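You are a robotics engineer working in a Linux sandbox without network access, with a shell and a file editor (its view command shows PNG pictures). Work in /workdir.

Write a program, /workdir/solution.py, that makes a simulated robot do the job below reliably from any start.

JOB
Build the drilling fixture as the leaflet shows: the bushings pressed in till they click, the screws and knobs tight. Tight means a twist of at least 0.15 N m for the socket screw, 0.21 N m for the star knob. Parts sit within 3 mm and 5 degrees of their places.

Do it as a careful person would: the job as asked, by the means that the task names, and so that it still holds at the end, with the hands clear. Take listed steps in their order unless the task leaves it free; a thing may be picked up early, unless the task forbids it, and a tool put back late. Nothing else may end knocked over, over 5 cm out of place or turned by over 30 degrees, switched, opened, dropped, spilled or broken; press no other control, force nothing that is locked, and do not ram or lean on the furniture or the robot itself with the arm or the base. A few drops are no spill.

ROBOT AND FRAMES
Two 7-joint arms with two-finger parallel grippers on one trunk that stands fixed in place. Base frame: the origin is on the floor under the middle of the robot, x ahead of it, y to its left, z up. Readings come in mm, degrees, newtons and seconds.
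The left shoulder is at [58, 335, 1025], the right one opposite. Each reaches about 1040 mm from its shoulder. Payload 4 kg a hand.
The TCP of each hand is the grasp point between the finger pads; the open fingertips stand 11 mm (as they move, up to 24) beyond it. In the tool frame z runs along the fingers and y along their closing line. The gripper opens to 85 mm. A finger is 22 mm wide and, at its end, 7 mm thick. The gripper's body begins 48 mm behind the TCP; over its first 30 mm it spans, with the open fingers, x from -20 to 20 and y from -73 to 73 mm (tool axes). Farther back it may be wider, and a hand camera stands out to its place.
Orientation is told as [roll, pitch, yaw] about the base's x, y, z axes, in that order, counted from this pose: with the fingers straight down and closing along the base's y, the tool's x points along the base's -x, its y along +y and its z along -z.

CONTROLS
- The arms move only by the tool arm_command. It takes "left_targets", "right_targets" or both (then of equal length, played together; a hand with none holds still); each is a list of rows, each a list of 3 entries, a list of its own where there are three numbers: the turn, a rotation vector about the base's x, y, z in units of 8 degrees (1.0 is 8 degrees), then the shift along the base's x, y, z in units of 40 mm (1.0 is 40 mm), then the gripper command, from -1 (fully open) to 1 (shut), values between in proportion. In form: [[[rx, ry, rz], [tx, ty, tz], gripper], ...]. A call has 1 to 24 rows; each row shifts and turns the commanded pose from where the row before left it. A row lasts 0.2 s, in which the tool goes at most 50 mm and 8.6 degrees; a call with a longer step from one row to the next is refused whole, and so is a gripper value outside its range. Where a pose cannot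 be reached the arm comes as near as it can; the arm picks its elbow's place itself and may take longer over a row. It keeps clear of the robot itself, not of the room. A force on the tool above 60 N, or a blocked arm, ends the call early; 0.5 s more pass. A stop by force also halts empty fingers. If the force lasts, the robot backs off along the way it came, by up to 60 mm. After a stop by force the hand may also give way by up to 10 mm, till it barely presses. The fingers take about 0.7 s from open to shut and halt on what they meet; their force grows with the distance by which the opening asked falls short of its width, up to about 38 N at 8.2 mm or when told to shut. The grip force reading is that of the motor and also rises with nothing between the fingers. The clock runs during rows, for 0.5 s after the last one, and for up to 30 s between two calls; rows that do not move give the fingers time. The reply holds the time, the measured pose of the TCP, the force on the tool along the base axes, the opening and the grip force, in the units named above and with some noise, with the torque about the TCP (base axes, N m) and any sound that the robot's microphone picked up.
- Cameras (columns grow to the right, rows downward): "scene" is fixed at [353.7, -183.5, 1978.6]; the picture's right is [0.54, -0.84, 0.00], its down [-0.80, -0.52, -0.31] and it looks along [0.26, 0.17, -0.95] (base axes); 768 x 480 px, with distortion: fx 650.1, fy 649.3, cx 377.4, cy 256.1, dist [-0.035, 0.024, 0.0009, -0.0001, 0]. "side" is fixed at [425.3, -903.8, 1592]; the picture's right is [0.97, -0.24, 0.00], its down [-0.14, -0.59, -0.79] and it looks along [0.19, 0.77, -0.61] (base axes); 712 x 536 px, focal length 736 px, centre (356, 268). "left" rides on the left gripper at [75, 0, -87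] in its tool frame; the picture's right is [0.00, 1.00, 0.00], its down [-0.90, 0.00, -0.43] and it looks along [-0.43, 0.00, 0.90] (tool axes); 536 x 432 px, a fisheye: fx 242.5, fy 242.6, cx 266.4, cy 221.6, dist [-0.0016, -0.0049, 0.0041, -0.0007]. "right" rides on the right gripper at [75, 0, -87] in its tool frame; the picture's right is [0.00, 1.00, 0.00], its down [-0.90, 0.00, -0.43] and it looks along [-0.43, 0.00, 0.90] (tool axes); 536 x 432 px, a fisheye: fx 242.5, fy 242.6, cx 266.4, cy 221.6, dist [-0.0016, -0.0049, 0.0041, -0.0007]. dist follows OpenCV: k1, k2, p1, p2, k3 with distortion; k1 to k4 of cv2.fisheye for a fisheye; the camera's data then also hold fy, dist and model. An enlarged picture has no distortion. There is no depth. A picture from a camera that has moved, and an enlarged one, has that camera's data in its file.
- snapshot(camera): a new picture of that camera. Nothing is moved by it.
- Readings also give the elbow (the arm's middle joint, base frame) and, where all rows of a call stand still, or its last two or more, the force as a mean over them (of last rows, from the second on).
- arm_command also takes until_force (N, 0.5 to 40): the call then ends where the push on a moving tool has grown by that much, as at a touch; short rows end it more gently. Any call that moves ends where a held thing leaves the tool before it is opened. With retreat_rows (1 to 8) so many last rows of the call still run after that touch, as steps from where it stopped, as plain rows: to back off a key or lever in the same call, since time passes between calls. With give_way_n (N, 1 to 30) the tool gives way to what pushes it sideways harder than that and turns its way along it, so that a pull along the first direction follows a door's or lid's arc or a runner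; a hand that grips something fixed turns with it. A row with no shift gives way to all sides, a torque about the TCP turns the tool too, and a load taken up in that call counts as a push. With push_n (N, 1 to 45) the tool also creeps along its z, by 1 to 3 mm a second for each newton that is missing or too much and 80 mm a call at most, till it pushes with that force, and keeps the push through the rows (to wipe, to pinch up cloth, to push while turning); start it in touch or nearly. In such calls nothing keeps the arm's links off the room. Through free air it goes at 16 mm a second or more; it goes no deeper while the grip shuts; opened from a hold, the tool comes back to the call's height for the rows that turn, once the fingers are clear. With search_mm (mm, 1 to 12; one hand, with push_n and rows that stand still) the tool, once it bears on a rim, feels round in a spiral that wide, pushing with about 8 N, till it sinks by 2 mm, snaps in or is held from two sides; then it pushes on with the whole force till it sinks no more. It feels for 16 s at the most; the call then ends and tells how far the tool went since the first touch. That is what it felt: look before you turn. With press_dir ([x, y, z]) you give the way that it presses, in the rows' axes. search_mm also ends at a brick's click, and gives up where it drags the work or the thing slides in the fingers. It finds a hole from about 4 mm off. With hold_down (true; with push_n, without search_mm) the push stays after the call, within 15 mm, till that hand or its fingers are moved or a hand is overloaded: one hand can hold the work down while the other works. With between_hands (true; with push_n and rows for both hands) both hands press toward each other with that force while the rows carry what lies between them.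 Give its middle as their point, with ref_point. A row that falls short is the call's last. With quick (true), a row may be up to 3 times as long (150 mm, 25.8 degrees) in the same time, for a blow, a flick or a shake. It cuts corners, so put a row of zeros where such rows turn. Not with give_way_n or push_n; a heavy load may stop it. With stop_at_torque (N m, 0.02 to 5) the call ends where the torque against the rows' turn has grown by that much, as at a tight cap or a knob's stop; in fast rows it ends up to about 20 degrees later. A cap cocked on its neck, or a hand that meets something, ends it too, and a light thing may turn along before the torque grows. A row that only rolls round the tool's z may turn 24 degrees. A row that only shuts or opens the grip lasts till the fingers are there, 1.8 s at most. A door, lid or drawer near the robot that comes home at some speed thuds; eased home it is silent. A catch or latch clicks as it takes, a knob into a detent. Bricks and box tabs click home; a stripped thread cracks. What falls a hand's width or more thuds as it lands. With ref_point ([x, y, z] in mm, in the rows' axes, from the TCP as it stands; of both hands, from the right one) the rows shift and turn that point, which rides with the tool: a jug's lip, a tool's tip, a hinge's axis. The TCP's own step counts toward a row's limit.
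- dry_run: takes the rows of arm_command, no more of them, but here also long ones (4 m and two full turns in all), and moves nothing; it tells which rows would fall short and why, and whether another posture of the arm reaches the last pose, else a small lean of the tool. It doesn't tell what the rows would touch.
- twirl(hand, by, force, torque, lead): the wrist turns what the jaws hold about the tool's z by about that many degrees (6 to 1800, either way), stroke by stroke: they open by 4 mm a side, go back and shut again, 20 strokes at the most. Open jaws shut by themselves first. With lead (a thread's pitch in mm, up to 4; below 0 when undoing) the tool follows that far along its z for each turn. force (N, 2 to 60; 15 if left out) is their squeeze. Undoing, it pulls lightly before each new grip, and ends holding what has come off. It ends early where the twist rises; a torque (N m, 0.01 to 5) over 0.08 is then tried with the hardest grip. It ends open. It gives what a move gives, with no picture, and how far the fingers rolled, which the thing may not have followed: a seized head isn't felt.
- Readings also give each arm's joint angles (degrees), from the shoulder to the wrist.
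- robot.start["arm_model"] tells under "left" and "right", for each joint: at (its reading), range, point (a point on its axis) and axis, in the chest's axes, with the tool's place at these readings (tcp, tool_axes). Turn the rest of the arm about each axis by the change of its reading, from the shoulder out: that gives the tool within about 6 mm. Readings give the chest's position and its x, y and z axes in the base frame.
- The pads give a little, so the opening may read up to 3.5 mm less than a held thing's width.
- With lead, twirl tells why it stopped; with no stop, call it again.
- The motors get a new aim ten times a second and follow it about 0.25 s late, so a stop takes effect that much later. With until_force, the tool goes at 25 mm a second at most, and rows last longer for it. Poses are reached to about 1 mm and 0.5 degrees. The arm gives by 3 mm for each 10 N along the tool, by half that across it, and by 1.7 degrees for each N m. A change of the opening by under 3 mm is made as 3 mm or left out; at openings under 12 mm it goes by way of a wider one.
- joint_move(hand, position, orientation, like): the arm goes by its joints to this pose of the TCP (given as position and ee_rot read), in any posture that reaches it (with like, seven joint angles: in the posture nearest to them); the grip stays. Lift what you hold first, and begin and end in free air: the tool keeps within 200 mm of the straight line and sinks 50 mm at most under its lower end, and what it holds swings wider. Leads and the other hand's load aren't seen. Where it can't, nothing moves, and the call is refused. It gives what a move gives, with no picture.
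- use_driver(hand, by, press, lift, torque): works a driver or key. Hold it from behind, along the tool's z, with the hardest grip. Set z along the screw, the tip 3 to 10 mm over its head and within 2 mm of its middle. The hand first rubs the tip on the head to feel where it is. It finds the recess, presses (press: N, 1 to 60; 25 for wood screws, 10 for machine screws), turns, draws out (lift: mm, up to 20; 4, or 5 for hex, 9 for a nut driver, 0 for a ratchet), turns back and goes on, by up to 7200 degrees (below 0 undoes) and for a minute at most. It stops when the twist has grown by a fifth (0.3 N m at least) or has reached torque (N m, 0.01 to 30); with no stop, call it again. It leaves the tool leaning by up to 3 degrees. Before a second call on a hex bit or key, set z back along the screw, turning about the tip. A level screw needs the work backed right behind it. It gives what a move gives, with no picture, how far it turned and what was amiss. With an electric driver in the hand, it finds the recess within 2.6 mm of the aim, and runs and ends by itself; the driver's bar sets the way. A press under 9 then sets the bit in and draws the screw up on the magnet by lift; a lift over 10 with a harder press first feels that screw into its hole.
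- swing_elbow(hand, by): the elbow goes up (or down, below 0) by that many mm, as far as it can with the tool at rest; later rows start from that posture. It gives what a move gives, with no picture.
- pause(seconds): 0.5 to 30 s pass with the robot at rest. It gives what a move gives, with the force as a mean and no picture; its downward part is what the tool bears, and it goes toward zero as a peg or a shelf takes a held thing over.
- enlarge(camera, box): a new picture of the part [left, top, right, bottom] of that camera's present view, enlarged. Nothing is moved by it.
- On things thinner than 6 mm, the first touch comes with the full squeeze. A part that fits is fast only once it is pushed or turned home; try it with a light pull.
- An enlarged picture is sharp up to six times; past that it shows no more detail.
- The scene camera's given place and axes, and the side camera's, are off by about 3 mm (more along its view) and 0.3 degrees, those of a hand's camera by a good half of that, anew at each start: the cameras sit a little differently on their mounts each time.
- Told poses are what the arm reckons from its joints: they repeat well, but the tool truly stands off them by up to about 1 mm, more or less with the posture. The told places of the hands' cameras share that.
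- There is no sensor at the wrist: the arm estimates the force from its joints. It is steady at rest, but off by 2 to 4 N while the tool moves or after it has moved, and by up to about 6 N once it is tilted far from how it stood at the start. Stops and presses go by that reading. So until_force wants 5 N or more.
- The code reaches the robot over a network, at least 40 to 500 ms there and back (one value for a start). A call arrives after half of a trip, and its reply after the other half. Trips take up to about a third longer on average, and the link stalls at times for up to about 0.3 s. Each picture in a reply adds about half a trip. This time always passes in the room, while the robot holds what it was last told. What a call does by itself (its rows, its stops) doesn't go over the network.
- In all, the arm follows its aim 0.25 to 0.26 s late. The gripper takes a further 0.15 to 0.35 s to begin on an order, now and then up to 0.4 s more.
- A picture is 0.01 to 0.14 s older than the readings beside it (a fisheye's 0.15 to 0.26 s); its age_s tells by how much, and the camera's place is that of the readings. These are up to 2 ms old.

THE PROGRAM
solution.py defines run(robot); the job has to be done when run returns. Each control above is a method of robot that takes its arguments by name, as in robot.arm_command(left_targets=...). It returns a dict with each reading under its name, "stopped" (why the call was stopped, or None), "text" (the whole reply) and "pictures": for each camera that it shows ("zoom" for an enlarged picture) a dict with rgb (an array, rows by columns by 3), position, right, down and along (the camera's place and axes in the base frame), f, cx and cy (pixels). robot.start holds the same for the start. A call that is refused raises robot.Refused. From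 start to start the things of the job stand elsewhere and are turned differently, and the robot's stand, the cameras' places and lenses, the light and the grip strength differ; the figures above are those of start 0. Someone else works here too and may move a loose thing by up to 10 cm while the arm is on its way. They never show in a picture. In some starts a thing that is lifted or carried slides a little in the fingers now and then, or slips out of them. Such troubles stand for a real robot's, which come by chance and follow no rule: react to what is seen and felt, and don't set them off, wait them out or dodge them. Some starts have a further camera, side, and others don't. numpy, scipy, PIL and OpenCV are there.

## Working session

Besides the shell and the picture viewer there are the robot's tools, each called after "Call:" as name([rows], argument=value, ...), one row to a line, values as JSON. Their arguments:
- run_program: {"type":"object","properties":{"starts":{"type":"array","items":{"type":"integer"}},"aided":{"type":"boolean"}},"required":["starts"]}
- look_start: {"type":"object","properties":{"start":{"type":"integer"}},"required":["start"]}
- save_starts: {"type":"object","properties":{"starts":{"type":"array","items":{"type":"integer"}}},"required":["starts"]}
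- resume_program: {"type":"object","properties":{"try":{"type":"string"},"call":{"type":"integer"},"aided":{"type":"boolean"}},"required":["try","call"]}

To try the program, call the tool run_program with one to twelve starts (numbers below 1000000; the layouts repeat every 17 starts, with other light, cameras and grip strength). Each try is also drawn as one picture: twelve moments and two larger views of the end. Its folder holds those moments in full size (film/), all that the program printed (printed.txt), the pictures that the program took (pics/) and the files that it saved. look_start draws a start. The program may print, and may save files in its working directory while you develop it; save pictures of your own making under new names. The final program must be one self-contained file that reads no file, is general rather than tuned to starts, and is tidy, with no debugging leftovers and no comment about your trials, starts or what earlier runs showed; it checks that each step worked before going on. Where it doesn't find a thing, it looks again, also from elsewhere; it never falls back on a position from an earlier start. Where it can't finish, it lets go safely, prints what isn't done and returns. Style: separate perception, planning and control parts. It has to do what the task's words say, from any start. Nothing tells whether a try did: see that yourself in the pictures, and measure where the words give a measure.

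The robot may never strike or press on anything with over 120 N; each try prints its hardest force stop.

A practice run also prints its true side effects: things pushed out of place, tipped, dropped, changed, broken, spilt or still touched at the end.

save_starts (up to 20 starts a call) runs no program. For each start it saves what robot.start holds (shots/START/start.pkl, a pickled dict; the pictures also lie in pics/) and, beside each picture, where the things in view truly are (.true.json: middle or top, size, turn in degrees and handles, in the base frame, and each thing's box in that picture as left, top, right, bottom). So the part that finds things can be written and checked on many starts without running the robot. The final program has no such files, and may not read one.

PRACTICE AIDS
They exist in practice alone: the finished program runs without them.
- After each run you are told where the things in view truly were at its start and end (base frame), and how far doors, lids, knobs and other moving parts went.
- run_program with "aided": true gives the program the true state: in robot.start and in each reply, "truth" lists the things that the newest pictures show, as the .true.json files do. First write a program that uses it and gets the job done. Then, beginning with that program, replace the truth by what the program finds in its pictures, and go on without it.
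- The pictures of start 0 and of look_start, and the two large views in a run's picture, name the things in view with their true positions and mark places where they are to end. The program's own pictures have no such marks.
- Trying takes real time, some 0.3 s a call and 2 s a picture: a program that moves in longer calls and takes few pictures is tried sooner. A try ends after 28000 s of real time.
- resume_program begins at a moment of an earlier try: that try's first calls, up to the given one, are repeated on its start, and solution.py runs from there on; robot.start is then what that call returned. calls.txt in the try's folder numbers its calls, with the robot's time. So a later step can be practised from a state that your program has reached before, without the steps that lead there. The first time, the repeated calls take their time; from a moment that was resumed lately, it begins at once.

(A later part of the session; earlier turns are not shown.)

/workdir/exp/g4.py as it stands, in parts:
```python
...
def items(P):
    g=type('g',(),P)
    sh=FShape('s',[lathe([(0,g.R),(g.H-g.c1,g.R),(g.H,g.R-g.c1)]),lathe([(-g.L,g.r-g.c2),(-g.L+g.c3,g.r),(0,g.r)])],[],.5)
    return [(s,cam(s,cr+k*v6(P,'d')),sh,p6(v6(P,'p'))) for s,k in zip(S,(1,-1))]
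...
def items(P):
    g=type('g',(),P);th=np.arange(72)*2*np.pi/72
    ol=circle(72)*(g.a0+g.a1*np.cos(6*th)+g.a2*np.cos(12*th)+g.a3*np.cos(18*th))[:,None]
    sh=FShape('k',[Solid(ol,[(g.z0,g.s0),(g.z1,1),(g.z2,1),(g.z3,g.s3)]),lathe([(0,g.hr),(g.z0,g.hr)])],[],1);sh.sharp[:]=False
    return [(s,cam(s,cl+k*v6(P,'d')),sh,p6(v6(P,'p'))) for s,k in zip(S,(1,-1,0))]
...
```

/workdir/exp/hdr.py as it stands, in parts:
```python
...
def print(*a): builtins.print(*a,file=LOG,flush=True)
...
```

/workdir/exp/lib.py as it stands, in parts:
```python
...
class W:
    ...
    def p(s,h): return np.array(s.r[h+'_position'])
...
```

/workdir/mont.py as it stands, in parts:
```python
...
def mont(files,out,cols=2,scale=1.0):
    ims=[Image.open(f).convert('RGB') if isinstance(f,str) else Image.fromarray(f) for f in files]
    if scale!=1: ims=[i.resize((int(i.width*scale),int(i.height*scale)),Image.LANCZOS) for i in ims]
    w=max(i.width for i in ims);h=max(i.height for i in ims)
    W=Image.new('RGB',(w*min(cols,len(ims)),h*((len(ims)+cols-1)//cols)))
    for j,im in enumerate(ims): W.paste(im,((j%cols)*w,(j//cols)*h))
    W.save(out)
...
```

```bash
cd /workdir; cat src/a_geometry.py; cat exp/lib.py; cat exp/hdr.py
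```

```text
"""Builds the drilling fixture: bridge, screws, bushings, fence, knobs, stop pin.

Lengths are in mm and angles in degrees. A pose is a 4 x 4 matrix in the base frame.
The file has five parts: geometry, perception, planning, control and the job itself.
"""
import itertools
from dataclasses import dataclass, field
from functools import lru_cache

import cv2
import numpy as np
from scipy.optimize import least_squares
from scipy.spatial import ConvexHull
from scipy.spatial.transform import Rotation

# ======================================================================================
# Geometry: poses and the shapes of the parts
# ======================================================================================

EX, EY, UP = np.eye(3)


def unit(v):
    v = np.asarray(v, float)
    return v / np.maximum(np.linalg.norm(v, axis=-1, keepdims=True), 1e-12)


def length(v):
    return float(np.linalg.norm(v))


def turn(vector):
    """Rotation matrix of a rotation vector."""
    return cv2.Rodrigues(np.radians(np.asarray(vector, float)))[0]


def turn_vector(matrix):
    return Rotation.from_matrix(matrix).as_rotvec(degrees=True)


def angle_between(a, b):
    return np.degrees(np.arccos(np.clip(np.sum(unit(a) * unit(b), axis=-1), -1, 1)))


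def signed_angle(a, b, axis):
    return np.degrees(np.arctan2(np.sum(np.cross(a, b) * axis, axis=-1), np.sum(a * b, axis=-1)))


def swing(a, b):
    """The shortest rotation that takes direction a to direction b."""
    axis = np.cross(a, b)
    if length(axis) < 1e-9:
        axis = np.cross(a, EX if abs(a[0]) < 0.9 else EY)
    return turn(unit(axis) * angle_between(a, b))


def pose_of(position=(0, 0, 0), rotation=None):
    pose = np.eye(4)
    pose[:3, 3] = position
    if rotation is not None:
        pose[:3, :3] = rotation
    return pose


def inverse(pose):
    return pose_of(-pose[:3, :3].T @ pose[:3, 3], pose[:3, :3].T)


def apply(pose, points):
    return np.asarray(points, float) @ pose[:3, :3].T + pose[:3, 3]


def shifted(pose, shift):
    return pose_of(pose[:3, 3] + shift, pose[:3, :3])


def turned(pose, rotation, pivot=None):
    """The pose after a rotation, given in base axes, about a pivot (its own origin if None)."""
    pivot = pose[:3, 3] if pivot is None else pivot
    return pose_of(pivot + rotation @ (pose[:3, 3] - pivot), rotation @ pose[:3, :3])


def pose_gap(a, b):
    """Distance and angle between two poses."""
    return length(a[:3, 3] - b[:3, 3]), length(turn_vector(a[:3, :3] @ b[:3, :3].T))


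def circle(count):
    angles = np.arange(count) * 2 * np.pi / count
    return np.stack([np.cos(angles), np.sin(angles)], axis=1)


class Solid:
    """An outline swept along z and scaled from level to level."""

    def __init__(self, outline, levels, at=(0, 0), tinted=True):
        self.rings = np.array([np.c_[outline * scale + at, np.full(len(outline), z)]
                               for z, scale in levels])
        self.corners = self.rings.reshape(-1, 3)
        coarse = self.rings[:, ::max(1, len(outline) // 12)].reshape(-1, 3)
        self.planes = np.unique(ConvexHull(coarse).equations.round(5), axis=0)
        self.middle = self.corners.mean(axis=0)
        self.radius = np.linalg.norm(self.corners - self.middle, axis=1).max()
        self.tinted = tinted

    def edges(self):
        """Rows of start, end and the normals of the two faces that meet at an edge."""
        here, after = self.rings, np.roll(self.rings, -1, axis=1)
        sides = unit(np.cross(after[1:] - here[:-1], here[1:] - after[:-1]))
        cap = np.broadcast_to(UP, here[:1].shape)
        around = [here, after, np.concatenate([-cap, sides]), np.concatenate([sides, cap])]
        upward = [here[:-1], here[1:], sides, np.roll(sides, 1, axis=1)]
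        return np.concatenate([np.stack(e, axis=2).reshape(-1, 4, 3) for e in (around, upward)])

    def distance(self, points):
        """A lower bound of the distance of points from the solid; negative inside."""
        return (points @ self.planes[:, :3].T + self.planes[:, 3]).max(axis=-1)

    def entry(self, starts, ends, shrink=0.0):
        """How far along each segment (0 to 1) it enters the solid; inf where it misses."""
        a = starts @ self.planes[:, :3].T + self.planes[:, 3] + shrink
        b = ends @ self.planes[:, :3].T + self.planes[:, 3] + shrink
        crossing = a / np.where(np.abs(a - b) < 1e-9, 1e-9, a - b)
        enter = np.where((a > 0) & (b <= 0), crossing, 0).max(axis=-1)
        leave = np.where((a <= 0) & (b > 0), crossing, 1).min(axis=-1)
        return np.where(((a > 0) & (b > 0)).any(axis=-1) | (enter >= leave), np.inf, enter)


def box(x, y, z, tinted=True):
    outline = np.array([[x[0], y[0]], [x[1], y[0]], [x[1], y[1]], [x[0], y[1]]], float)
    return Solid(outline, [(z[0], 1), (z[1], 1)], tinted=tinted)


def lathe(levels, at=(0, 0), tinted=True):
    return Solid(circle(48), levels, at, tinted)


class Shape:
    """Solids and round holes (x, y, z, radius, facing up or down), with points on their edges."""

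    def __init__(self, solids, holes=(), spacing=1.5):
        self.solids = solids
        self.holes = holes
        self.corners = np.concatenate([s.corners for s in solids])
        edges = [s.edges() for s in solids]
        owner = [np.full(len(e), i) for i, e in enumerate(edges)]
        for x, y, z, radius, facing in holes:
            out = np.c_[circle(20), np.zeros(20)]
            rim, step = out * radius + (x, y, z), 0.1 * np.cross(UP, out)
            edges.append(np.stack([rim - step, rim + step, out * 0 + facing * UP, -out], axis=1))
            owner.append(np.full(len(rim), -1))
        edges, owner = np.concatenate(edges), np.concatenate(owner)
        spans = edges[:, 1] - edges[:, 0]
        counts = np.maximum(1, np.round(np.linalg.norm(spans, axis=1) / spacing)).astype(int)
        index = np.repeat(np.arange(len(edges)), counts)
        along = np.concatenate([(np.arange(n) + 0.5) / n for n in counts])
        self.points = edges[index, 0] + along[:, None] * spans[index]
        self.tangents = unit(spans[index])
        self.faces = edges[index, 2:]
        self.owner = owner[index]
        self.sharp = angle_between(self.faces[:, 0], self.faces[:, 1]) > 40
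        self.tinted = np.array([s.tinted for s in solids] + [True])[self.owner]

    def hides(self, points, eye, owner=None, shrink=0.15):
        """Which points (own frame) are hidden from the eye by a solid other than their own."""
        hidden = np.zeros(len(points), bool)
        rays = unit(points - eye)
        for i, solid in enumerate(self.solids):
            near = np.linalg.norm(np.cross(rays, solid.middle - eye), axis=1) < solid.radius - shrink
            if owner is not None:
                near &= owner != i
            if near.any():
                hidden[near] |= np.isfinite(solid.entry(points[near], eye, shrink))
        return hidden

    def visible_edges(self, eye):
        """Indices of the edge points seen from the eye, and which of them lie on a contour."""
        facing = np.einsum("nfk,nk->nf", self.faces, eye - self.points) > 0
        contour = np.where(self.owner < 0, facing[:, 0], facing[:, 0] != facing[:, 1])
        index = np.flatnonzero(contour | (facing.all(axis=1) & self.sharp))
        index = index[~self.hides(self.points[index], eye, self.owner[index])]
        return index, contour[index]


import numpy as np, pickle, time
from scipy.spatial.transform import Rotation as Rot
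R0=np.diag([-1.,1,-1])
def Rz(a): return Rot.from_euler('z',a,degrees=True).as_matrix()
def Ry(a): return Rot.from_euler('y',a,degrees=True).as_matrix()
def Rx(a): return Rot.from_euler('x',a,degrees=True).as_matrix()
def down(yaw,pitch=0): return Rz(yaw)@Ry(pitch)@R0
class W:
    def __init__(s,robot):
        s.robot=robot; s.r=robot.start if "left_position" in robot.start else robot.pause(seconds=.5); s.g={h:(-1 if s.r[h+'_finger_force']<5 else 1) for h in('left','right')}; s.shots=[]
        for h in s.g:
            if s.g[h]<0: s.g[h]=float(np.clip(1-2*s.r[h+'_finger_gap']/85,-1,1))
    def p(s,h): return np.array(s.r[h+'_position'])
    def R(s,h): return Rot.from_euler('xyz',s.r[h+'_ee_rot'],degrees=True).as_matrix()@R0
    def show(s,h,tag=''):
        r=s.r
        extra={k:v for k,v in r.items() if not k.startswith(('left_','right_','chest','left joints','right joints','stopped in')) and k not in('text','t','truth','pictures','stopped','arm_model')}
        print(tag,'t',r['t'],r[h+'_position'],r[h+'_ee_rot'],'F',r[h+'_contact_force'],'T',r[h+'_torque'],'gap',r[h+'_finger_gap'],r[h+'_finger_force'],'stop',str(r['stopped'])[:300],extra)
    def rows(s,h,rows,**k):
        s.r=s.robot.arm_command(**{h+'_targets':[[[float(x) for x in np.array(a)/8],[float(x) for x in np.array(b)/40],float(g)] for a,b,g in rows]},**k); return s.r
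    def rel(s,h,d=(0,0,0),rv=(0,0,0),step=40,**k):
        d=np.array(d,float);rv=np.array(rv,float)
        n=max(1,int(np.ceil(np.linalg.norm(d)/step)),int(np.ceil(np.linalg.norm(rv)/8)))
        rows=[(rv/n,d/n,s.g[h])]*n
        for i in range(0,n,24):
            s.rows(h,rows[i:i+24],**k)
            if s.r['stopped']: break
    def go(s,h,p,R=None,fix=0,**k):
        R=s.R(h) if R is None else R
        for i in range(fix+1):
            rv=Rot.from_matrix(R@s.R(h).T).as_rotvec(degrees=True)
            s.rel(h,np.array(p)-s.p(h),rv,**k)
    def grip(s,h,gap):
        s.g[h]=float(np.clip(1-2*gap/85,-1,1)); s.rows(h,[((0,0,0),(0,0,0),s.g[h])])
    def snap(s,cam,box=None,tag=''):
        r=s.robot.snapshot(camera=cam) if box is None else s.robot.enlarge(camera=cam,box=[float(b) for b in box])
        p=list(r['pictures'].values())[0]
        s.shots.append(dict(p,cam=cam,tag=tag,box=box,truth=r.get('truth'),state={k:v for k,v in s.r.items() if k.startswith(('left_','right_'))}))
        return p
    def truth(s,name):
        return [t for t in s.r['truth'] if name in t['name']]
    def save(s): pickle.dump(s.shots,open('shots.pkl','wb'))
def unit(v): v=np.array(v,float); return v/np.linalg.norm(v)
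def sang(a,b,n): return np.degrees(np.arctan2(np.cross(a,b)@n,a@b))
def ik(h,p,R,sw=15):
    s=1 if h=='left' else -1
    S=np.array([60,330*s,1024.8]);z=R[:,2];Wr=np.array(p)-309.5*z;D=np.linalg.norm(Wr-S)
    if D>731: return None
    d=(Wr-S)/D;up=unit(np.array([0,0,1])-d*d[2]);o=np.cross(up,d)*s
    a=(421**2-314.4**2+D*D)/2/D;r=np.sqrt(421**2-a*a);sw=np.radians(sw)
    E=S+a*d+r*(up*np.cos(sw)+o*np.sin(sw));u=unit(E-S);f=unit(Wr-E)
    a2=unit(np.cross([0,0,1],u));a4=unit(np.cross(u,f));a6=unit(np.cross(f,z))
    ac=lambda x:np.degrees(np.arccos(x))
    return np.array([-s*np.degrees(np.arctan2(u[1],u[0])),ac(u[2]),s*sang(a2,a4,u),ac(u@f),s*sang(a4,a6,f),ac(f@z),s*sang(a6,-R[:,1],z)])
def jm(w,h,p,R,sw=15):
    q=ik(h,p,R,sw)
    if q is None: print('unreachable',p); return False
    t=w.r['t']
    try: w.r=w.robot.joint_move(hand=h,position=[float(x) for x in p],orientation=[float(x) for x in Rot.from_matrix(R@R0).as_euler('xyz',degrees=True)],like=[float(x) for x in q])
    except w.robot.Refused as e: print('refused',e); return False
    print('jm dt %.1f'%(w.r['t']-t),np.round(w.p(h)-p,1),np.round(np.array(w.r[h+'_joint angles'])-q),w.r['stopped']); return True
def zoom(w,h,X,rad,tag=''):
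    R=w.R(h);v=R.T@(np.array(X)-w.p(h))-[75,0,-87.5]
    c=np.array([v[1],v@[-.9025,0,-.4307],v@[-.4307,0,.9025]]);th=np.arctan2(np.hypot(*c[:2]),c[2])
    uv=np.array([266.4,221.6])+242.5*th*c[:2]/np.hypot(*c[:2]);r=max(45,242.5*np.arctan(rad/np.linalg.norm(v)))
    return w.snap(h,[max(0,uv[0]-r),max(0,uv[1]-r),min(536,uv[0]+r),min(432,uv[1]+r)],tag)
def lookpose(X,dist,R,ang=10):
    a=np.radians(ang); return np.array(X)-R@(np.array([75,0,-87.5])+dist*np.array([-np.sin(a),0,np.cos(a)]))
def lean(az,t): return Rot.from_rotvec(np.array([-np.sin(np.radians(az)),np.cos(np.radians(az)),0])*t,degrees=True).as_matrix()
def look(w,h,X,dist,R,rad,tag,ang=15):
    if jm(w,h,lookpose(X,dist,R,ang),R): zoom(w,h,X,rad,tag)
import builtins
LOG=open('log.txt','w')
def print(*a): builtins.print(*a,file=LOG,flush=True)
def fine(w,h,p,R):
    for i in range(6):
        w.go(h,p,R)
        if np.linalg.norm((w.p(h)-p)[:2])<.35 and Rot.from_matrix(R@w.R(h).T).magnitude()<.004: break
def T(w,n): return [(t['centre'],t['yaw'],t['tilt']) for t in w.robot.snapshot(camera='side')['truth'] if n in t['name']]
```

```bash
cd /workdir; cat exp/geo.py; cat mont.py; cat solution.py | tail -120
```

```text
import sys,pickle; sys.path.insert(0,'/workdir')
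exec(open('/workdir/src/a_geometry.py').read())
from mont import mont
R0=np.diag([-1.,1,-1])
def tool(s,h=None):
    h=h or s['cam'];st=s['state'];return pose_of(st[h+'_position'],Rotation.from_euler('xyz',st[h+'_ee_rot'],degrees=True).as_matrix()@R0)
def cam(s,off=np.zeros(6)):
    return pose_of(s['position'],np.stack([s['right'],s['down'],s['along']],1))@pose_of(off[:3],turn(off[3:]))
def proj(s,C,X):
    c=apply(inverse(C),X);return s['f']*c[:,:2]/c[:,2:]+[s['cx']-.5,s['cy']-.5]
def corr(s,C,shape,pose,w,thr=5):
    idx,con=shape.visible_edges(apply(inverse(pose),C[:3,3]))
    X=apply(pose,shape.points[idx]);uv=proj(s,C,X);t=unit(proj(s,C,X+.1*shape.tangents[idx]@pose[:3,:3].T)-uv);n=t[:,::-1]*[1,-1]
    ok=(uv>w+3).all(1)&(uv<np.array(s['rgb'].shape[1::-1])-w-3).all(1)
    idx,uv,t,n=idx[ok],uv[ok],t[ok],n[ok]
    d=np.arange(-w-1,w+1.01,.5);im=cv2.GaussianBlur(s['rgb'].astype(np.float32),(0,0),.7)
    pr=0
    for k in(-1,0,1):
        q=(uv[:,None]+d[None,:,None]*n[:,None]+k*t[:,None]).astype(np.float32);pr=pr+cv2.remap(im,q[...,0],q[...,1],cv2.INTER_CUBIC)/3
    g=np.linalg.norm(pr[:,2:]-pr[:,:-2],axis=2);dd=d[1:-1]
    pk=(g[:,1:-1]>=g[:,2:])&(g[:,1:-1]>=g[:,:-2]);sc=np.where(pk,g[:,1:-1]*np.exp(-.5*(dd[1:-1]/w*1.2)**2),0)
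    j=sc.argmax(1)+1;r=np.arange(len(j));a,b,c=g[r,j-1],g[r,j],g[r,j+1]
    o=dd[j]+.25*(a-c)/np.minimum(a-2*b+c,-1e-6);ok=sc.max(1)>thr
    return idx[ok],(uv+o[:,None]*n)[ok],n[ok]
def solve(P,fixed,items,ws,prior={}):
    """items(P)-> list of (shot,C,shape,pose)"""
    keys=[k for k in P if k not in fixed];P0=dict(P)
    for w in ws:
        it=items(P);cs=[corr(s,C,sh,po,w) for s,C,sh,po in it]
        def res(x):
            Q=dict(P,**dict(zip(keys,x)));out=[]
            for (s,C,sh,po),(idx,u,n) in zip(items(Q),cs):
                out.append(((proj(s,C,apply(po,sh.points[idx]))-u)*n).sum(1))
            return np.concatenate(out)
        x=np.array([P[k] for k in keys],float);r=res(x);J=np.stack([(res(x+1e-3*e)-r)/1e-3 for e in np.eye(len(x))],1)
        pw=np.array([1/prior.get(k,prior.get(k.split('_')[0],10))**2 for k in keys]);x0=np.array([P0[k] for k in keys]);dx=0*x
        for _ in range(15):
            wt=1/(1+((r+J@dx)/max(.4,w/5))**2)**2
            dx=-np.linalg.solve(J.T@(J*wt[:,None])+np.diag(pw),J.T@(wt*r)+pw*(x-x0))
        P.update(zip(keys,x+dx))
    print('median res',np.median(abs(r+J@dx)),len(r))
    return P
def draw(s,C,sh,po):
    im=s['rgb'].copy();idx,_=sh.visible_edges(apply(inverse(po),C[:3,3]))
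    for u in proj(s,C,apply(po,sh.points[idx])):
        if abs(u).max()<5000: cv2.circle(im,(int(u[0]*16),int(u[1]*16)),12,(255,0,255),-1,cv2.LINE_AA,4)
    return im
def v6(P,n): return np.array([P[f'{n}_{i}'] for i in range(6)],float)
def add6(P,n,v=(0,)*6): P.update({f'{n}_{i}':v[i] for i in range(6)})
def p6(v): return pose_of(v[:3],turn(v[3:]))
class FShape(Shape):
    """shape with fixed sample counts"""
    cache={}
    def __init__(self,key,solids,holes=(),spacing=1.5):
        orig=np.round
        def rr(a):
            if key not in FShape.cache: FShape.cache[key]=orig(a)
            return FShape.cache[key]
        np.round=rr
        try: Shape.__init__(self,solids,holes,spacing)
        finally: np.round=orig
import sys
from PIL import Image
def mont(files,out,cols=2,scale=1.0):
    ims=[Image.open(f).convert('RGB') if isinstance(f,str) else Image.fromarray(f) for f in files]
    if scale!=1: ims=[i.resize((int(i.width*scale),int(i.height*scale)),Image.LANCZOS) for i in ims]
    w=max(i.width for i in ims);h=max(i.height for i in ims)
    W=Image.new('RGB',(w*min(cols,len(ims)),h*((len(ims)+cols-1)//cols)))
    for j,im in enumerate(ims): W.paste(im,((j%cols)*w,(j//cols)*h))
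    W.save(out)
if __name__=='__main__':
    mont(sys.argv[4:],sys.argv[1],int(sys.argv[2]),float(sys.argv[3]))
import numpy as np, pickle, time
from scipy.spatial.transform import Rotation as Rot
R0=np.diag([-1.,1,-1])
def Rz(a): return Rot.from_euler('z',a,degrees=True).as_matrix()
def Ry(a): return Rot.from_euler('y',a,degrees=True).as_matrix()
def Rx(a): return Rot.from_euler('x',a,degrees=True).as_matrix()
def down(yaw,pitch=0): return Rz(yaw)@Ry(pitch)@R0
class W:
    def __init__(s,robot):
        s.robot=robot; s.r=robot.start if "left_position" in robot.start else robot.pause(seconds=.5); s.g={h:(-1 if s.r[h+'_finger_force']<5 else 1) for h in('left','right')}; s.shots=[]
        for h in s.g:
            if s.g[h]<0: s.g[h]=float(np.clip(1-2*s.r[h+'_finger_gap']/85,-1,1))
    def p(s,h): return np.array(s.r[h+'_position'])
    def R(s,h): return Rot.from_euler('xyz',s.r[h+'_ee_rot'],degrees=True).as_matrix()@R0
    def show(s,h,tag=''):
        r=s.r
        extra={k:v for k,v in r.items() if not k.startswith(('left_','right_','chest','left joints','right joints','stopped in')) and k not in('text','t','truth','pictures','stopped','arm_model')}
        print(tag,'t',r['t'],r[h+'_position'],r[h+'_ee_rot'],'F',r[h+'_contact_force'],'T',r[h+'_torque'],'gap',r[h+'_finger_gap'],r[h+'_finger_force'],'stop',str(r['stopped'])[:300],extra)
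    def rows(s,h,rows,**k):
        s.r=s.robot.arm_command(**{h+'_targets':[[[float(x) for x in np.array(a)/8],[float(x) for x in np.array(b)/40],float(g)] for a,b,g in rows]},**k); return s.r
    def rel(s,h,d=(0,0,0),rv=(0,0,0),step=40,**k):
        d=np.array(d,float);rv=np.array(rv,float)
        n=max(1,int(np.ceil(np.linalg.norm(d)/step)),int(np.ceil(np.linalg.norm(rv)/8)))
        rows=[(rv/n,d/n,s.g[h])]*n
        for i in range(0,n,24):
            s.rows(h,rows[i:i+24],**k)
            if s.r['stopped']: break
    def go(s,h,p,R=None,fix=0,**k):
        R=s.R(h) if R is None else R
        for i in range(fix+1):
            rv=Rot.from_matrix(R@s.R(h).T).as_rotvec(degrees=True)
            s.rel(h,np.array(p)-s.p(h),rv,**k)
    def grip(s,h,gap):
        s.g[h]=float(np.clip(1-2*gap/85,-1,1)); s.rows(h,[((0,0,0),(0,0,0),s.g[h])])
    def snap(s,cam,box=None,tag=''):
        r=s.robot.snapshot(camera=cam) if box is None else s.robot.enlarge(camera=cam,box=[float(b) for b in box])
        p=list(r['pictures'].values())[0]
        s.shots.append(dict(p,cam=cam,tag=tag,box=box,truth=r.get('truth'),state={k:v for k,v in s.r.items() if k.startswith(('left_','right_'))}))
        return p
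    def truth(s,name):
        return [t for t in s.r['truth'] if name in t['name']]
    def save(s): pickle.dump(s.shots,open('shots.pkl','wb'))
def unit(v): v=np.array(v,float); return v/np.linalg.norm(v)
def sang(a,b,n): return np.degrees(np.arctan2(np.cross(a,b)@n,a@b))
def ik(h,p,R,sw=15):
    s=1 if h=='left' else -1
    S=np.array([60,330*s,1024.8]);z=R[:,2];Wr=np.array(p)-309.5*z;D=np.linalg.norm(Wr-S)
    if D>731: return None
    d=(Wr-S)/D;up=unit(np.array([0,0,1])-d*d[2]);o=np.cross(up,d)*s
    a=(421**2-314.4**2+D*D)/2/D;r=np.sqrt(421**2-a*a);sw=np.radians(sw)
    E=S+a*d+r*(up*np.cos(sw)+o*np.sin(sw));u=unit(E-S);f=unit(Wr-E)
    a2=unit(np.cross([0,0,1],u));a4=unit(np.cross(u,f));a6=unit(np.cross(f,z))
    ac=lambda x:np.degrees(np.arccos(x))
    return np.array([-s*np.degrees(np.arctan2(u[1],u[0])),ac(u[2]),s*sang(a2,a4,u),ac(u@f),s*sang(a4,a6,f),ac(f@z),s*sang(a6,-R[:,1],z)])
def jm(w,h,p,R,sw=15):
    q=ik(h,p,R,sw)
    if q is None: print('unreachable',p); return False
    t=w.r['t']
    try: w.r=w.robot.joint_move(hand=h,position=[float(x) for x in p],orientation=[float(x) for x in Rot.from_matrix(R@R0).as_euler('xyz',degrees=True)],like=[float(x) for x in q])
    except w.robot.Refused as e: print('refused',e); return False
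    print('jm dt %.1f'%(w.r['t']-t),np.round(w.p(h)-p,1),np.round(np.array(w.r[h+'_joint angles'])-q),w.r['stopped']); return True
def zoom(w,h,X,rad,tag=''):
    R=w.R(h);v=R.T@(np.array(X)-w.p(h))-[75,0,-87.5]
    c=np.array([v[1],v@[-.9025,0,-.4307],v@[-.4307,0,.9025]]);th=np.arctan2(np.hypot(*c[:2]),c[2])
    uv=np.array([266.4,221.6])+242.5*th*c[:2]/np.hypot(*c[:2]);r=max(45,242.5*np.arctan(rad/np.linalg.norm(v)))
    return w.snap(h,[max(0,uv[0]-r),max(0,uv[1]-r),min(536,uv[0]+r),min(432,uv[1]+r)],tag)
def lookpose(X,dist,R,ang=10):
    a=np.radians(ang); return np.array(X)-R@(np.array([75,0,-87.5])+dist*np.array([-np.sin(a),0,np.cos(a)]))
def lean(az,t): return Rot.from_rotvec(np.array([-np.sin(np.radians(az)),np.cos(np.radians(az)),0])*t,degrees=True).as_matrix()
def look(w,h,X,dist,R,rad,tag,ang=15):
    if jm(w,h,lookpose(X,dist,R,ang),R): zoom(w,h,X,rad,tag)
import builtins
LOG=open('log.txt','w')
def print(*a): builtins.print(*a,file=LOG,flush=True)
def fine(w,h,p,R):
    for i in range(6):
        w.go(h,p,R)
        if np.linalg.norm((w.p(h)-p)[:2])<.35 and Rot.from_matrix(R@w.R(h).T).magnitude()<.004: break
def T(w,n): return [(t['centre'],t['yaw'],t['tilt']) for t in w.robot.snapshot(camera='side')['truth'] if n in t['name']]
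def sbox(p,X,rad):
    d=np.array(X)-p['position'];z=d@p['along'];u=p['f']*(d@p['right'])/z+p['cx'];v=p['f']*(d@p['down'])/z+p['cy'];r=max(40,rad*p['f']/z)
    H,Wd=p['rgb'].shape[:2]
    return [max(0,u-r),max(0,v-r),min(Wd,u+r),min(H,v+r)]
def ok(h,p,R):
    q=ik(h,p,R); return q is not None and abs(q[6])<155 and 20<q[5]<112 and abs(q[4])<150 and q[3]>20
def run(robot):
    w=W(robot);t0=time.time();sc=robot.start['pictures']['scene']
    jm(w,'left',[320,600,1080],down(200)); jm(w,'right',[320,-600,1080],down(160))
    w.snap('scene',tag='park'); TR=w.shots[-1]['truth']
    B=np.array([t for t in TR if 'red' in t['name']][0]['centre'])+[20,195,0]
    for dx in(-100,100):
        for dy in(-240,0,240,440): w.snap('scene',sbox(sc,B+[dx-10,dy,-10],150),'tile')
    w.snap('scene',sbox(sc,B,140),'base')
    try: w.snap('scene',sbox(sc,B+[230,-150,30],90),'leaflet')
    except robot.Refused as e: print(e)
    parts=[t for t in TR if any(k in t['name'] for k in('bridge','fence','screw','knob','bushing','stop pin'))]
    for t in parts: w.snap('scene',sbox(sc,t['centre'],max(t['size'])/2+15),t['name'])
    for h,s in(('left',1),('right',-1)):
        azf=lambda X:np.degrees(np.arctan2(X[1]-330*s,X[0]-60))
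        az=azf(B); jm(w,h,[550,200*s,1000],down(az+180))
        for ln in range(10,60,5):
            R=lean(az+180,ln)@down(az+180);p=B-R[:,2]*165
            if ok(h,p,R): break
        for k in(-110,0,110):
            jm(w,h,p,lean(az+180,ln)@down(az+180+k)); zoom(w,h,B,150,'calib')
        R=lean(az+180,ln+25)@down(az+180+110); jm(w,h,B-R[:,2]*200,R); zoom(w,h,B,150,'calib')
        for t in sorted(parts,key=lambda t:t['centre'][1]*s):
            X=np.array(t['centre'])
            if X[1]*s<0: continue
            az=azf(X);roll=np.random.uniform(-70,70)
            for ln in range(0,60,5):
                R=lean(az+180,ln)@down(az+180+roll);p=X-R[:,2]*50+[0,0,90]
                if ok(h,p,R): break
            if jm(w,h,p,R): zoom(w,h,X,max(t['size'])/2+25,t['name'])
        jm(w,h,[450,450*s,1050],down(180))
    for s in w.shots: s['rgb']=cv2.imencode('.png',s['rgb'])[1]
    w.save(); print('real',time.time()-t0)
import cv2
```

```bash
cd /workdir; cat > /tmp/v.py <<'E'
import pickle,cv2,glob,sys
sys.path.insert(0,'/workdir')
from mont import mont
L=[];P=[]
for s in (0,1,3,5,6,7,8,10,12,14,15,16):
    S=pickle.load(open(f'runs/009_start{s}/shots.pkl','rb'))
    for x in S:
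        if x['tag']=='leaflet': L.append(cv2.imdecode(x['rgb'],1))
        if x['tag']=='park': P.append(cv2.imdecode(x['rgb'],1))
print(len(L))
mont(L,'/tmp/l.png',4,.6);mont(P,'/tmp/p.png',3,.8)
E
python3 /tmp/v.py
```

```text
12
```

View /tmp/l.png

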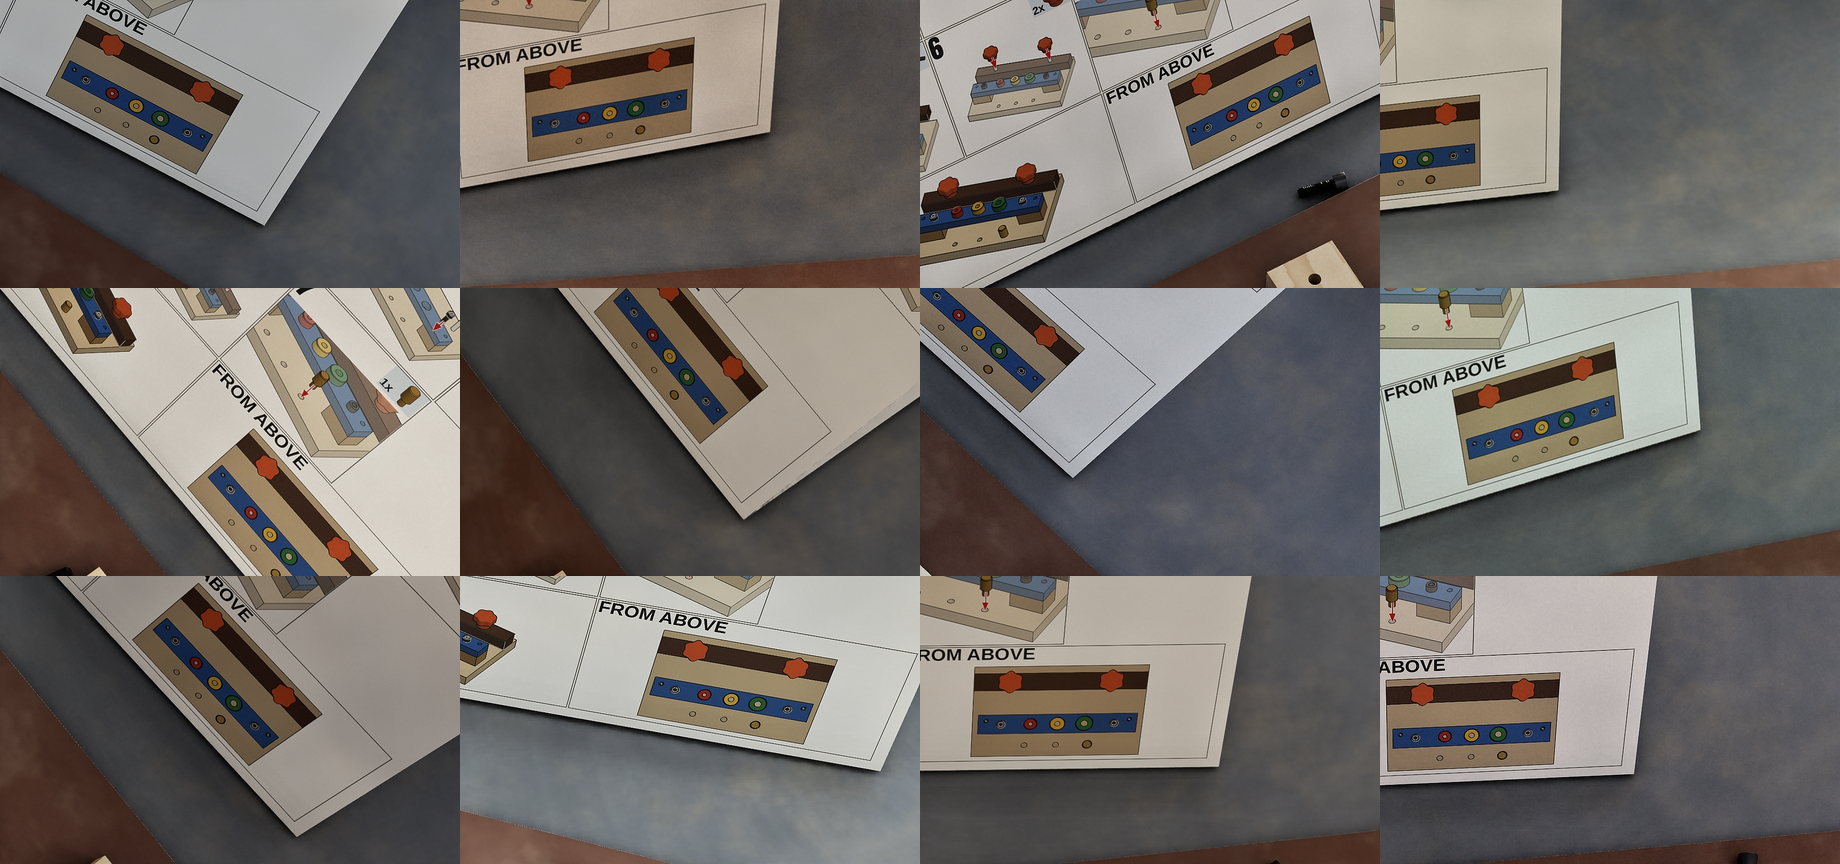

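View /tmp/p.png

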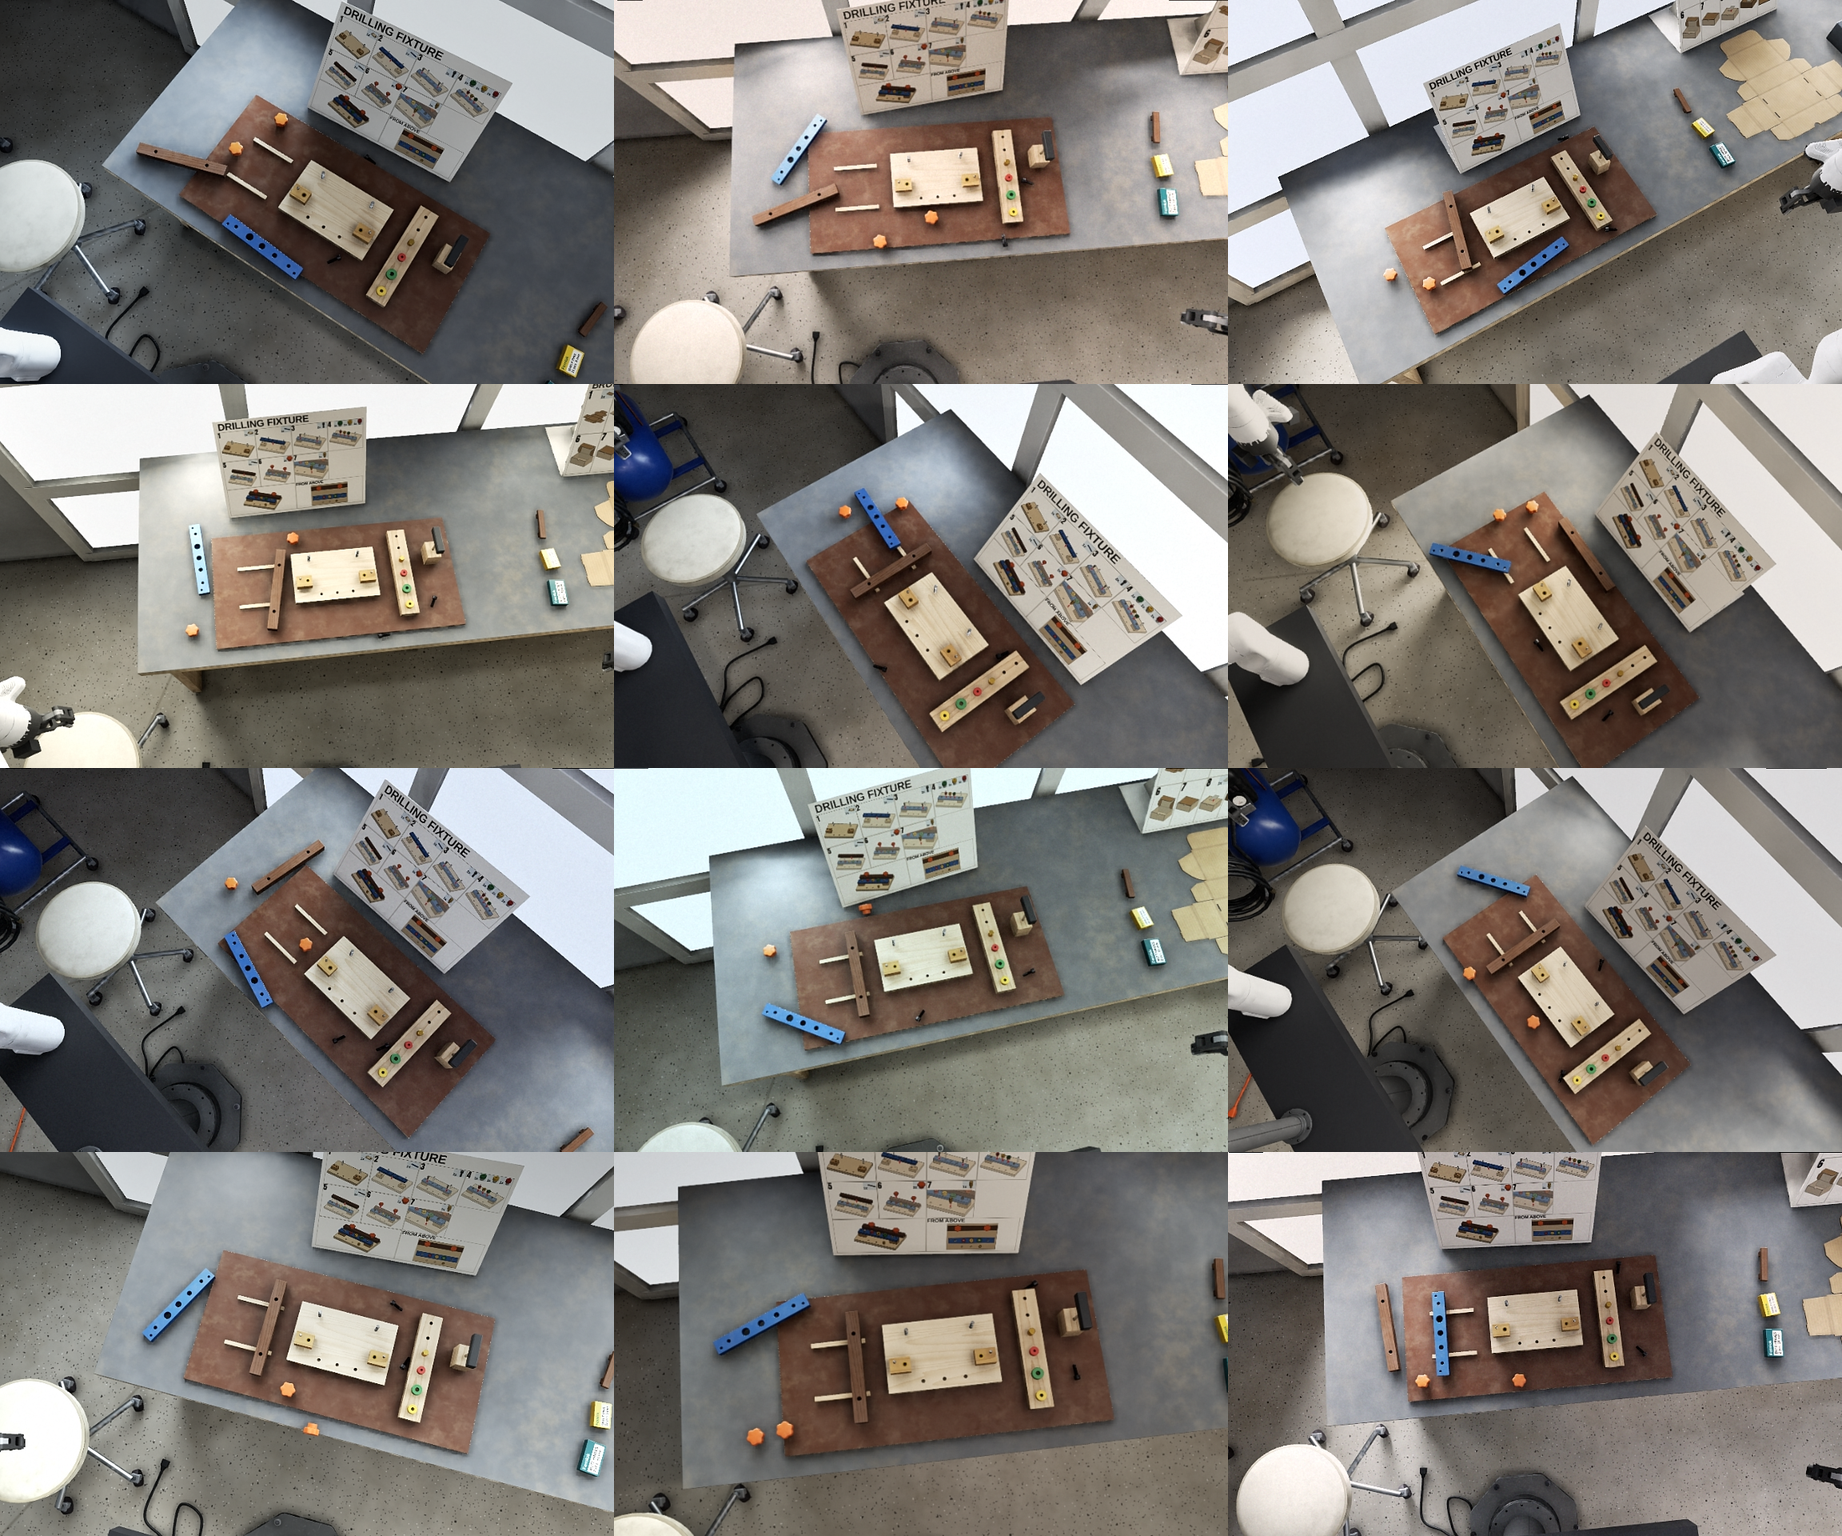

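```bash
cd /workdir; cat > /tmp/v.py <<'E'
import pickle,cv2,glob,sys
sys.path.insert(0,'/workdir')
from mont import mont
S=pickle.load(open(f'runs/009_start7/shots.pkl','rb'))
print([(x['cam'],x['tag']) for x in S])
mont([cv2.imdecode(x['rgb'],1) for x in S if x['cam']!='scene'],'/tmp/l.png',6,.55)
L=[]
for s in (0,1,3,5,6,7,8,10,12,14,15,16):
    S=pickle.load(open(f'runs/009_start{s}/shots.pkl','rb'))
    for x in S:
        if x['cam']=='scene' and 'screw' in x['tag']: L.append(cv2.imdecode(x['rgb'],1)[:,144:-144])
mont(L,'/tmp/p.png',8,.45)
print(S[0]['truth'][:30]); print({k:v for k,v in S[0].items() if k not in('rgb','truth')}); print({k:v for k,v in S[1].items() if k not in('rgb','truth','state')})
E
python3 /tmp/v.py
```

```text
[('scene', 'park'), ('scene', 'tile'), ('scene', 'tile'), ('scene', 'tile'), ('scene', 'tile'), ('scene', 'tile'), ('scene', 'tile'), ('scene', 'tile'), ('scene', 'tile'), ('scene', 'base'), ('scene', 'leaflet'), ('scene', 'bushing bridge'), ('scene', 'fixture fence'), ('scene', 'stop pin'), ('scene', 'socket screw'), ('scene', 'socket screw'), ('scene', 'star knob'), ('scene', 'star knob'), ('scene', 'red drill bushing'), ('scene', 'yellow drill bushing'), ('scene', 'green drill bushing'), ('left', 'calib'), ('left', 'calib'), ('left', 'calib'), ('left', 'calib'), ('left', 'socket screw'), ('left', 'fixture fence'), ('left', 'bushing bridge'), ('left', 'star knob'), ('left', 'star knob'), ('right', 'calib'), ('right', 'calib'), ('right', 'calib'), ('right', 'calib'), ('right', 'stop pin'), ('right', 'red drill bushing'), ('right', 'yellow drill bushing'), ('right', 'green drill bushing'), ('right', 'socket screw')]
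[{'name': 'bushing bridge', 'centre': [715.0, 150.0, 763.0], 'size': [224.0, 32.0, 14.0], 'yaw': 0.0, 'tilt': 0, 'foot_top_z': [756.0, 770.0]}, {'name': 'fixture fence', 'centre': [748.0, 293.0, 751.0], 'size': [240.0, 28.0, 22.0], 'yaw': -174.0, 'tilt': 0, 'foot_top_z': [740.0, 762.0]}, {'name': 'stop pin', 'centre': [747.0, -295.0, 773.0], 'size': [14.0, 14.0, 31.0], 'yaw': -90.0, 'tilt': 0, 'foot_top_z': [758.0, 789.0]}, {'name': 'socket screw', 'centre': [855.0, -341.0, 754.0], 'size': [13.0, 13.0, 34.0], 'yaw': -126.0, 'tilt': 83, 'foot_top_z': [744.0, 764.0]}, {'name': 'socket screw', 'centre': [622.0, -374.0, 754.0], 'size': [13.0, 13.0, 34.0], 'yaw': 102.0, 'tilt': 83, 'foot_top_z': [744.0, 764.0]}, {'name': 'star knob', 'centre': [572.0, -45.0, 762.0], 'size': [31.0, 36.0, 26.0], 'yaw': 111.0, 'tilt': 0, 'foot_top_z': [749.0, 774.0]}, {'name': 'star knob', 'centre': [593.0, 204.0, 762.0], 'size': [31.0, 36.0, 26.0], 'yaw': -1.0, 'tilt': 0, 'foot_top_z': [749.0, 774.0]}, {'name': 'red drill bushing', 'centre': [705.0, -295.0, 770.0], 'size': [19.0, 19.0, 24.0], 'yaw': -90.0, 'tilt': 0, 'foot_top_z': [758.0, 782.0]}, {'name': 'yellow drill bushing', 'centre': [610.0, -295.0, 770.0], 'size': [22.0, 22.0, 24.0], 'yaw': -90.0, 'tilt': 0, 'foot_top_z': [758.0, 782.0]}, {'name': 'green drill bushing', 'centre': [657.0, -295.0, 770.0], 'size': [25.0, 25.0, 24.0], 'yaw': -90.0, 'tilt': 0, 'foot_top_z': [758.0, 782.0]}]
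{'position': array([ 490.7,  -61.5, 1818.6]), 'right': array([-0.088 , -0.9961,  0.    ]), 'down': array([-0.9868,  0.0872, -0.1363]), 'along': array([ 0.1357, -0.012 , -0.9907]), 'f': 509.4, 'cx': 377.4, 'cy': 256.1, 'fy': 508.7, 'dist': array([-0.035 ,  0.024 ,  0.0009, -0.0001,  0.    ]), 'model': 'radial', 'age_s': 0.028, 'cam': 'scene', 'tag': 'park', 'box': None, 'state': {'left_position': [320.0, 599.7, 1080.0], 'left_ee_rot': [0.2, 0.1, -160.1], 'left_contact_force': [-0.9, 0.3, 0.1], 'left_torque': [-0.16, -0.03, -0.15], 'left_finger_gap': 85.1, 'left_finger_force': 0.1, 'left_joint angles': [-85.0, 13.9, -49.1, 89.4, 10.3, 81.5, 15.4], 'left_elbow': [61.0, 427.0, 1433.8], 'right_position': [319.4, -600.3, 1079.6], 'right_ee_rot': [0.0, 0.0, 160.2], 'right_contact_force': [0.8, 0.2, 0.9], 'right_torque': [0.01, -0.11, 0.08], 'right_finger_gap': 85.1, 'right_finger_force': 0.0, 'right_joint angles': [-85.3, 14.1, -49.7, 89.3, 10.8, 81.6, 15.1], 'right_elbow': [59.9, -428.0, 1434.2]}}
{'position': array([ 490.7,  -61.5, 1818.6]), 'right': array([-0.088 , -0.9961,  0.    ]), 'down': array([-0.9868,  0.0872, -0.1363]), 'along': array([ 0.1357, -0.012 , -0.9907]), 'f': 1699.5, 'cx': -41.8, 'cy': 244.5, 'age_s': 0.046, 'cam': 'scene', 'tag': 'tile', 'box': [np.float64(432.9047361861483), np.float64(183.35333155441558), np.float64(575.8655133786338), np.float64(326.31410874690107)]}
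```

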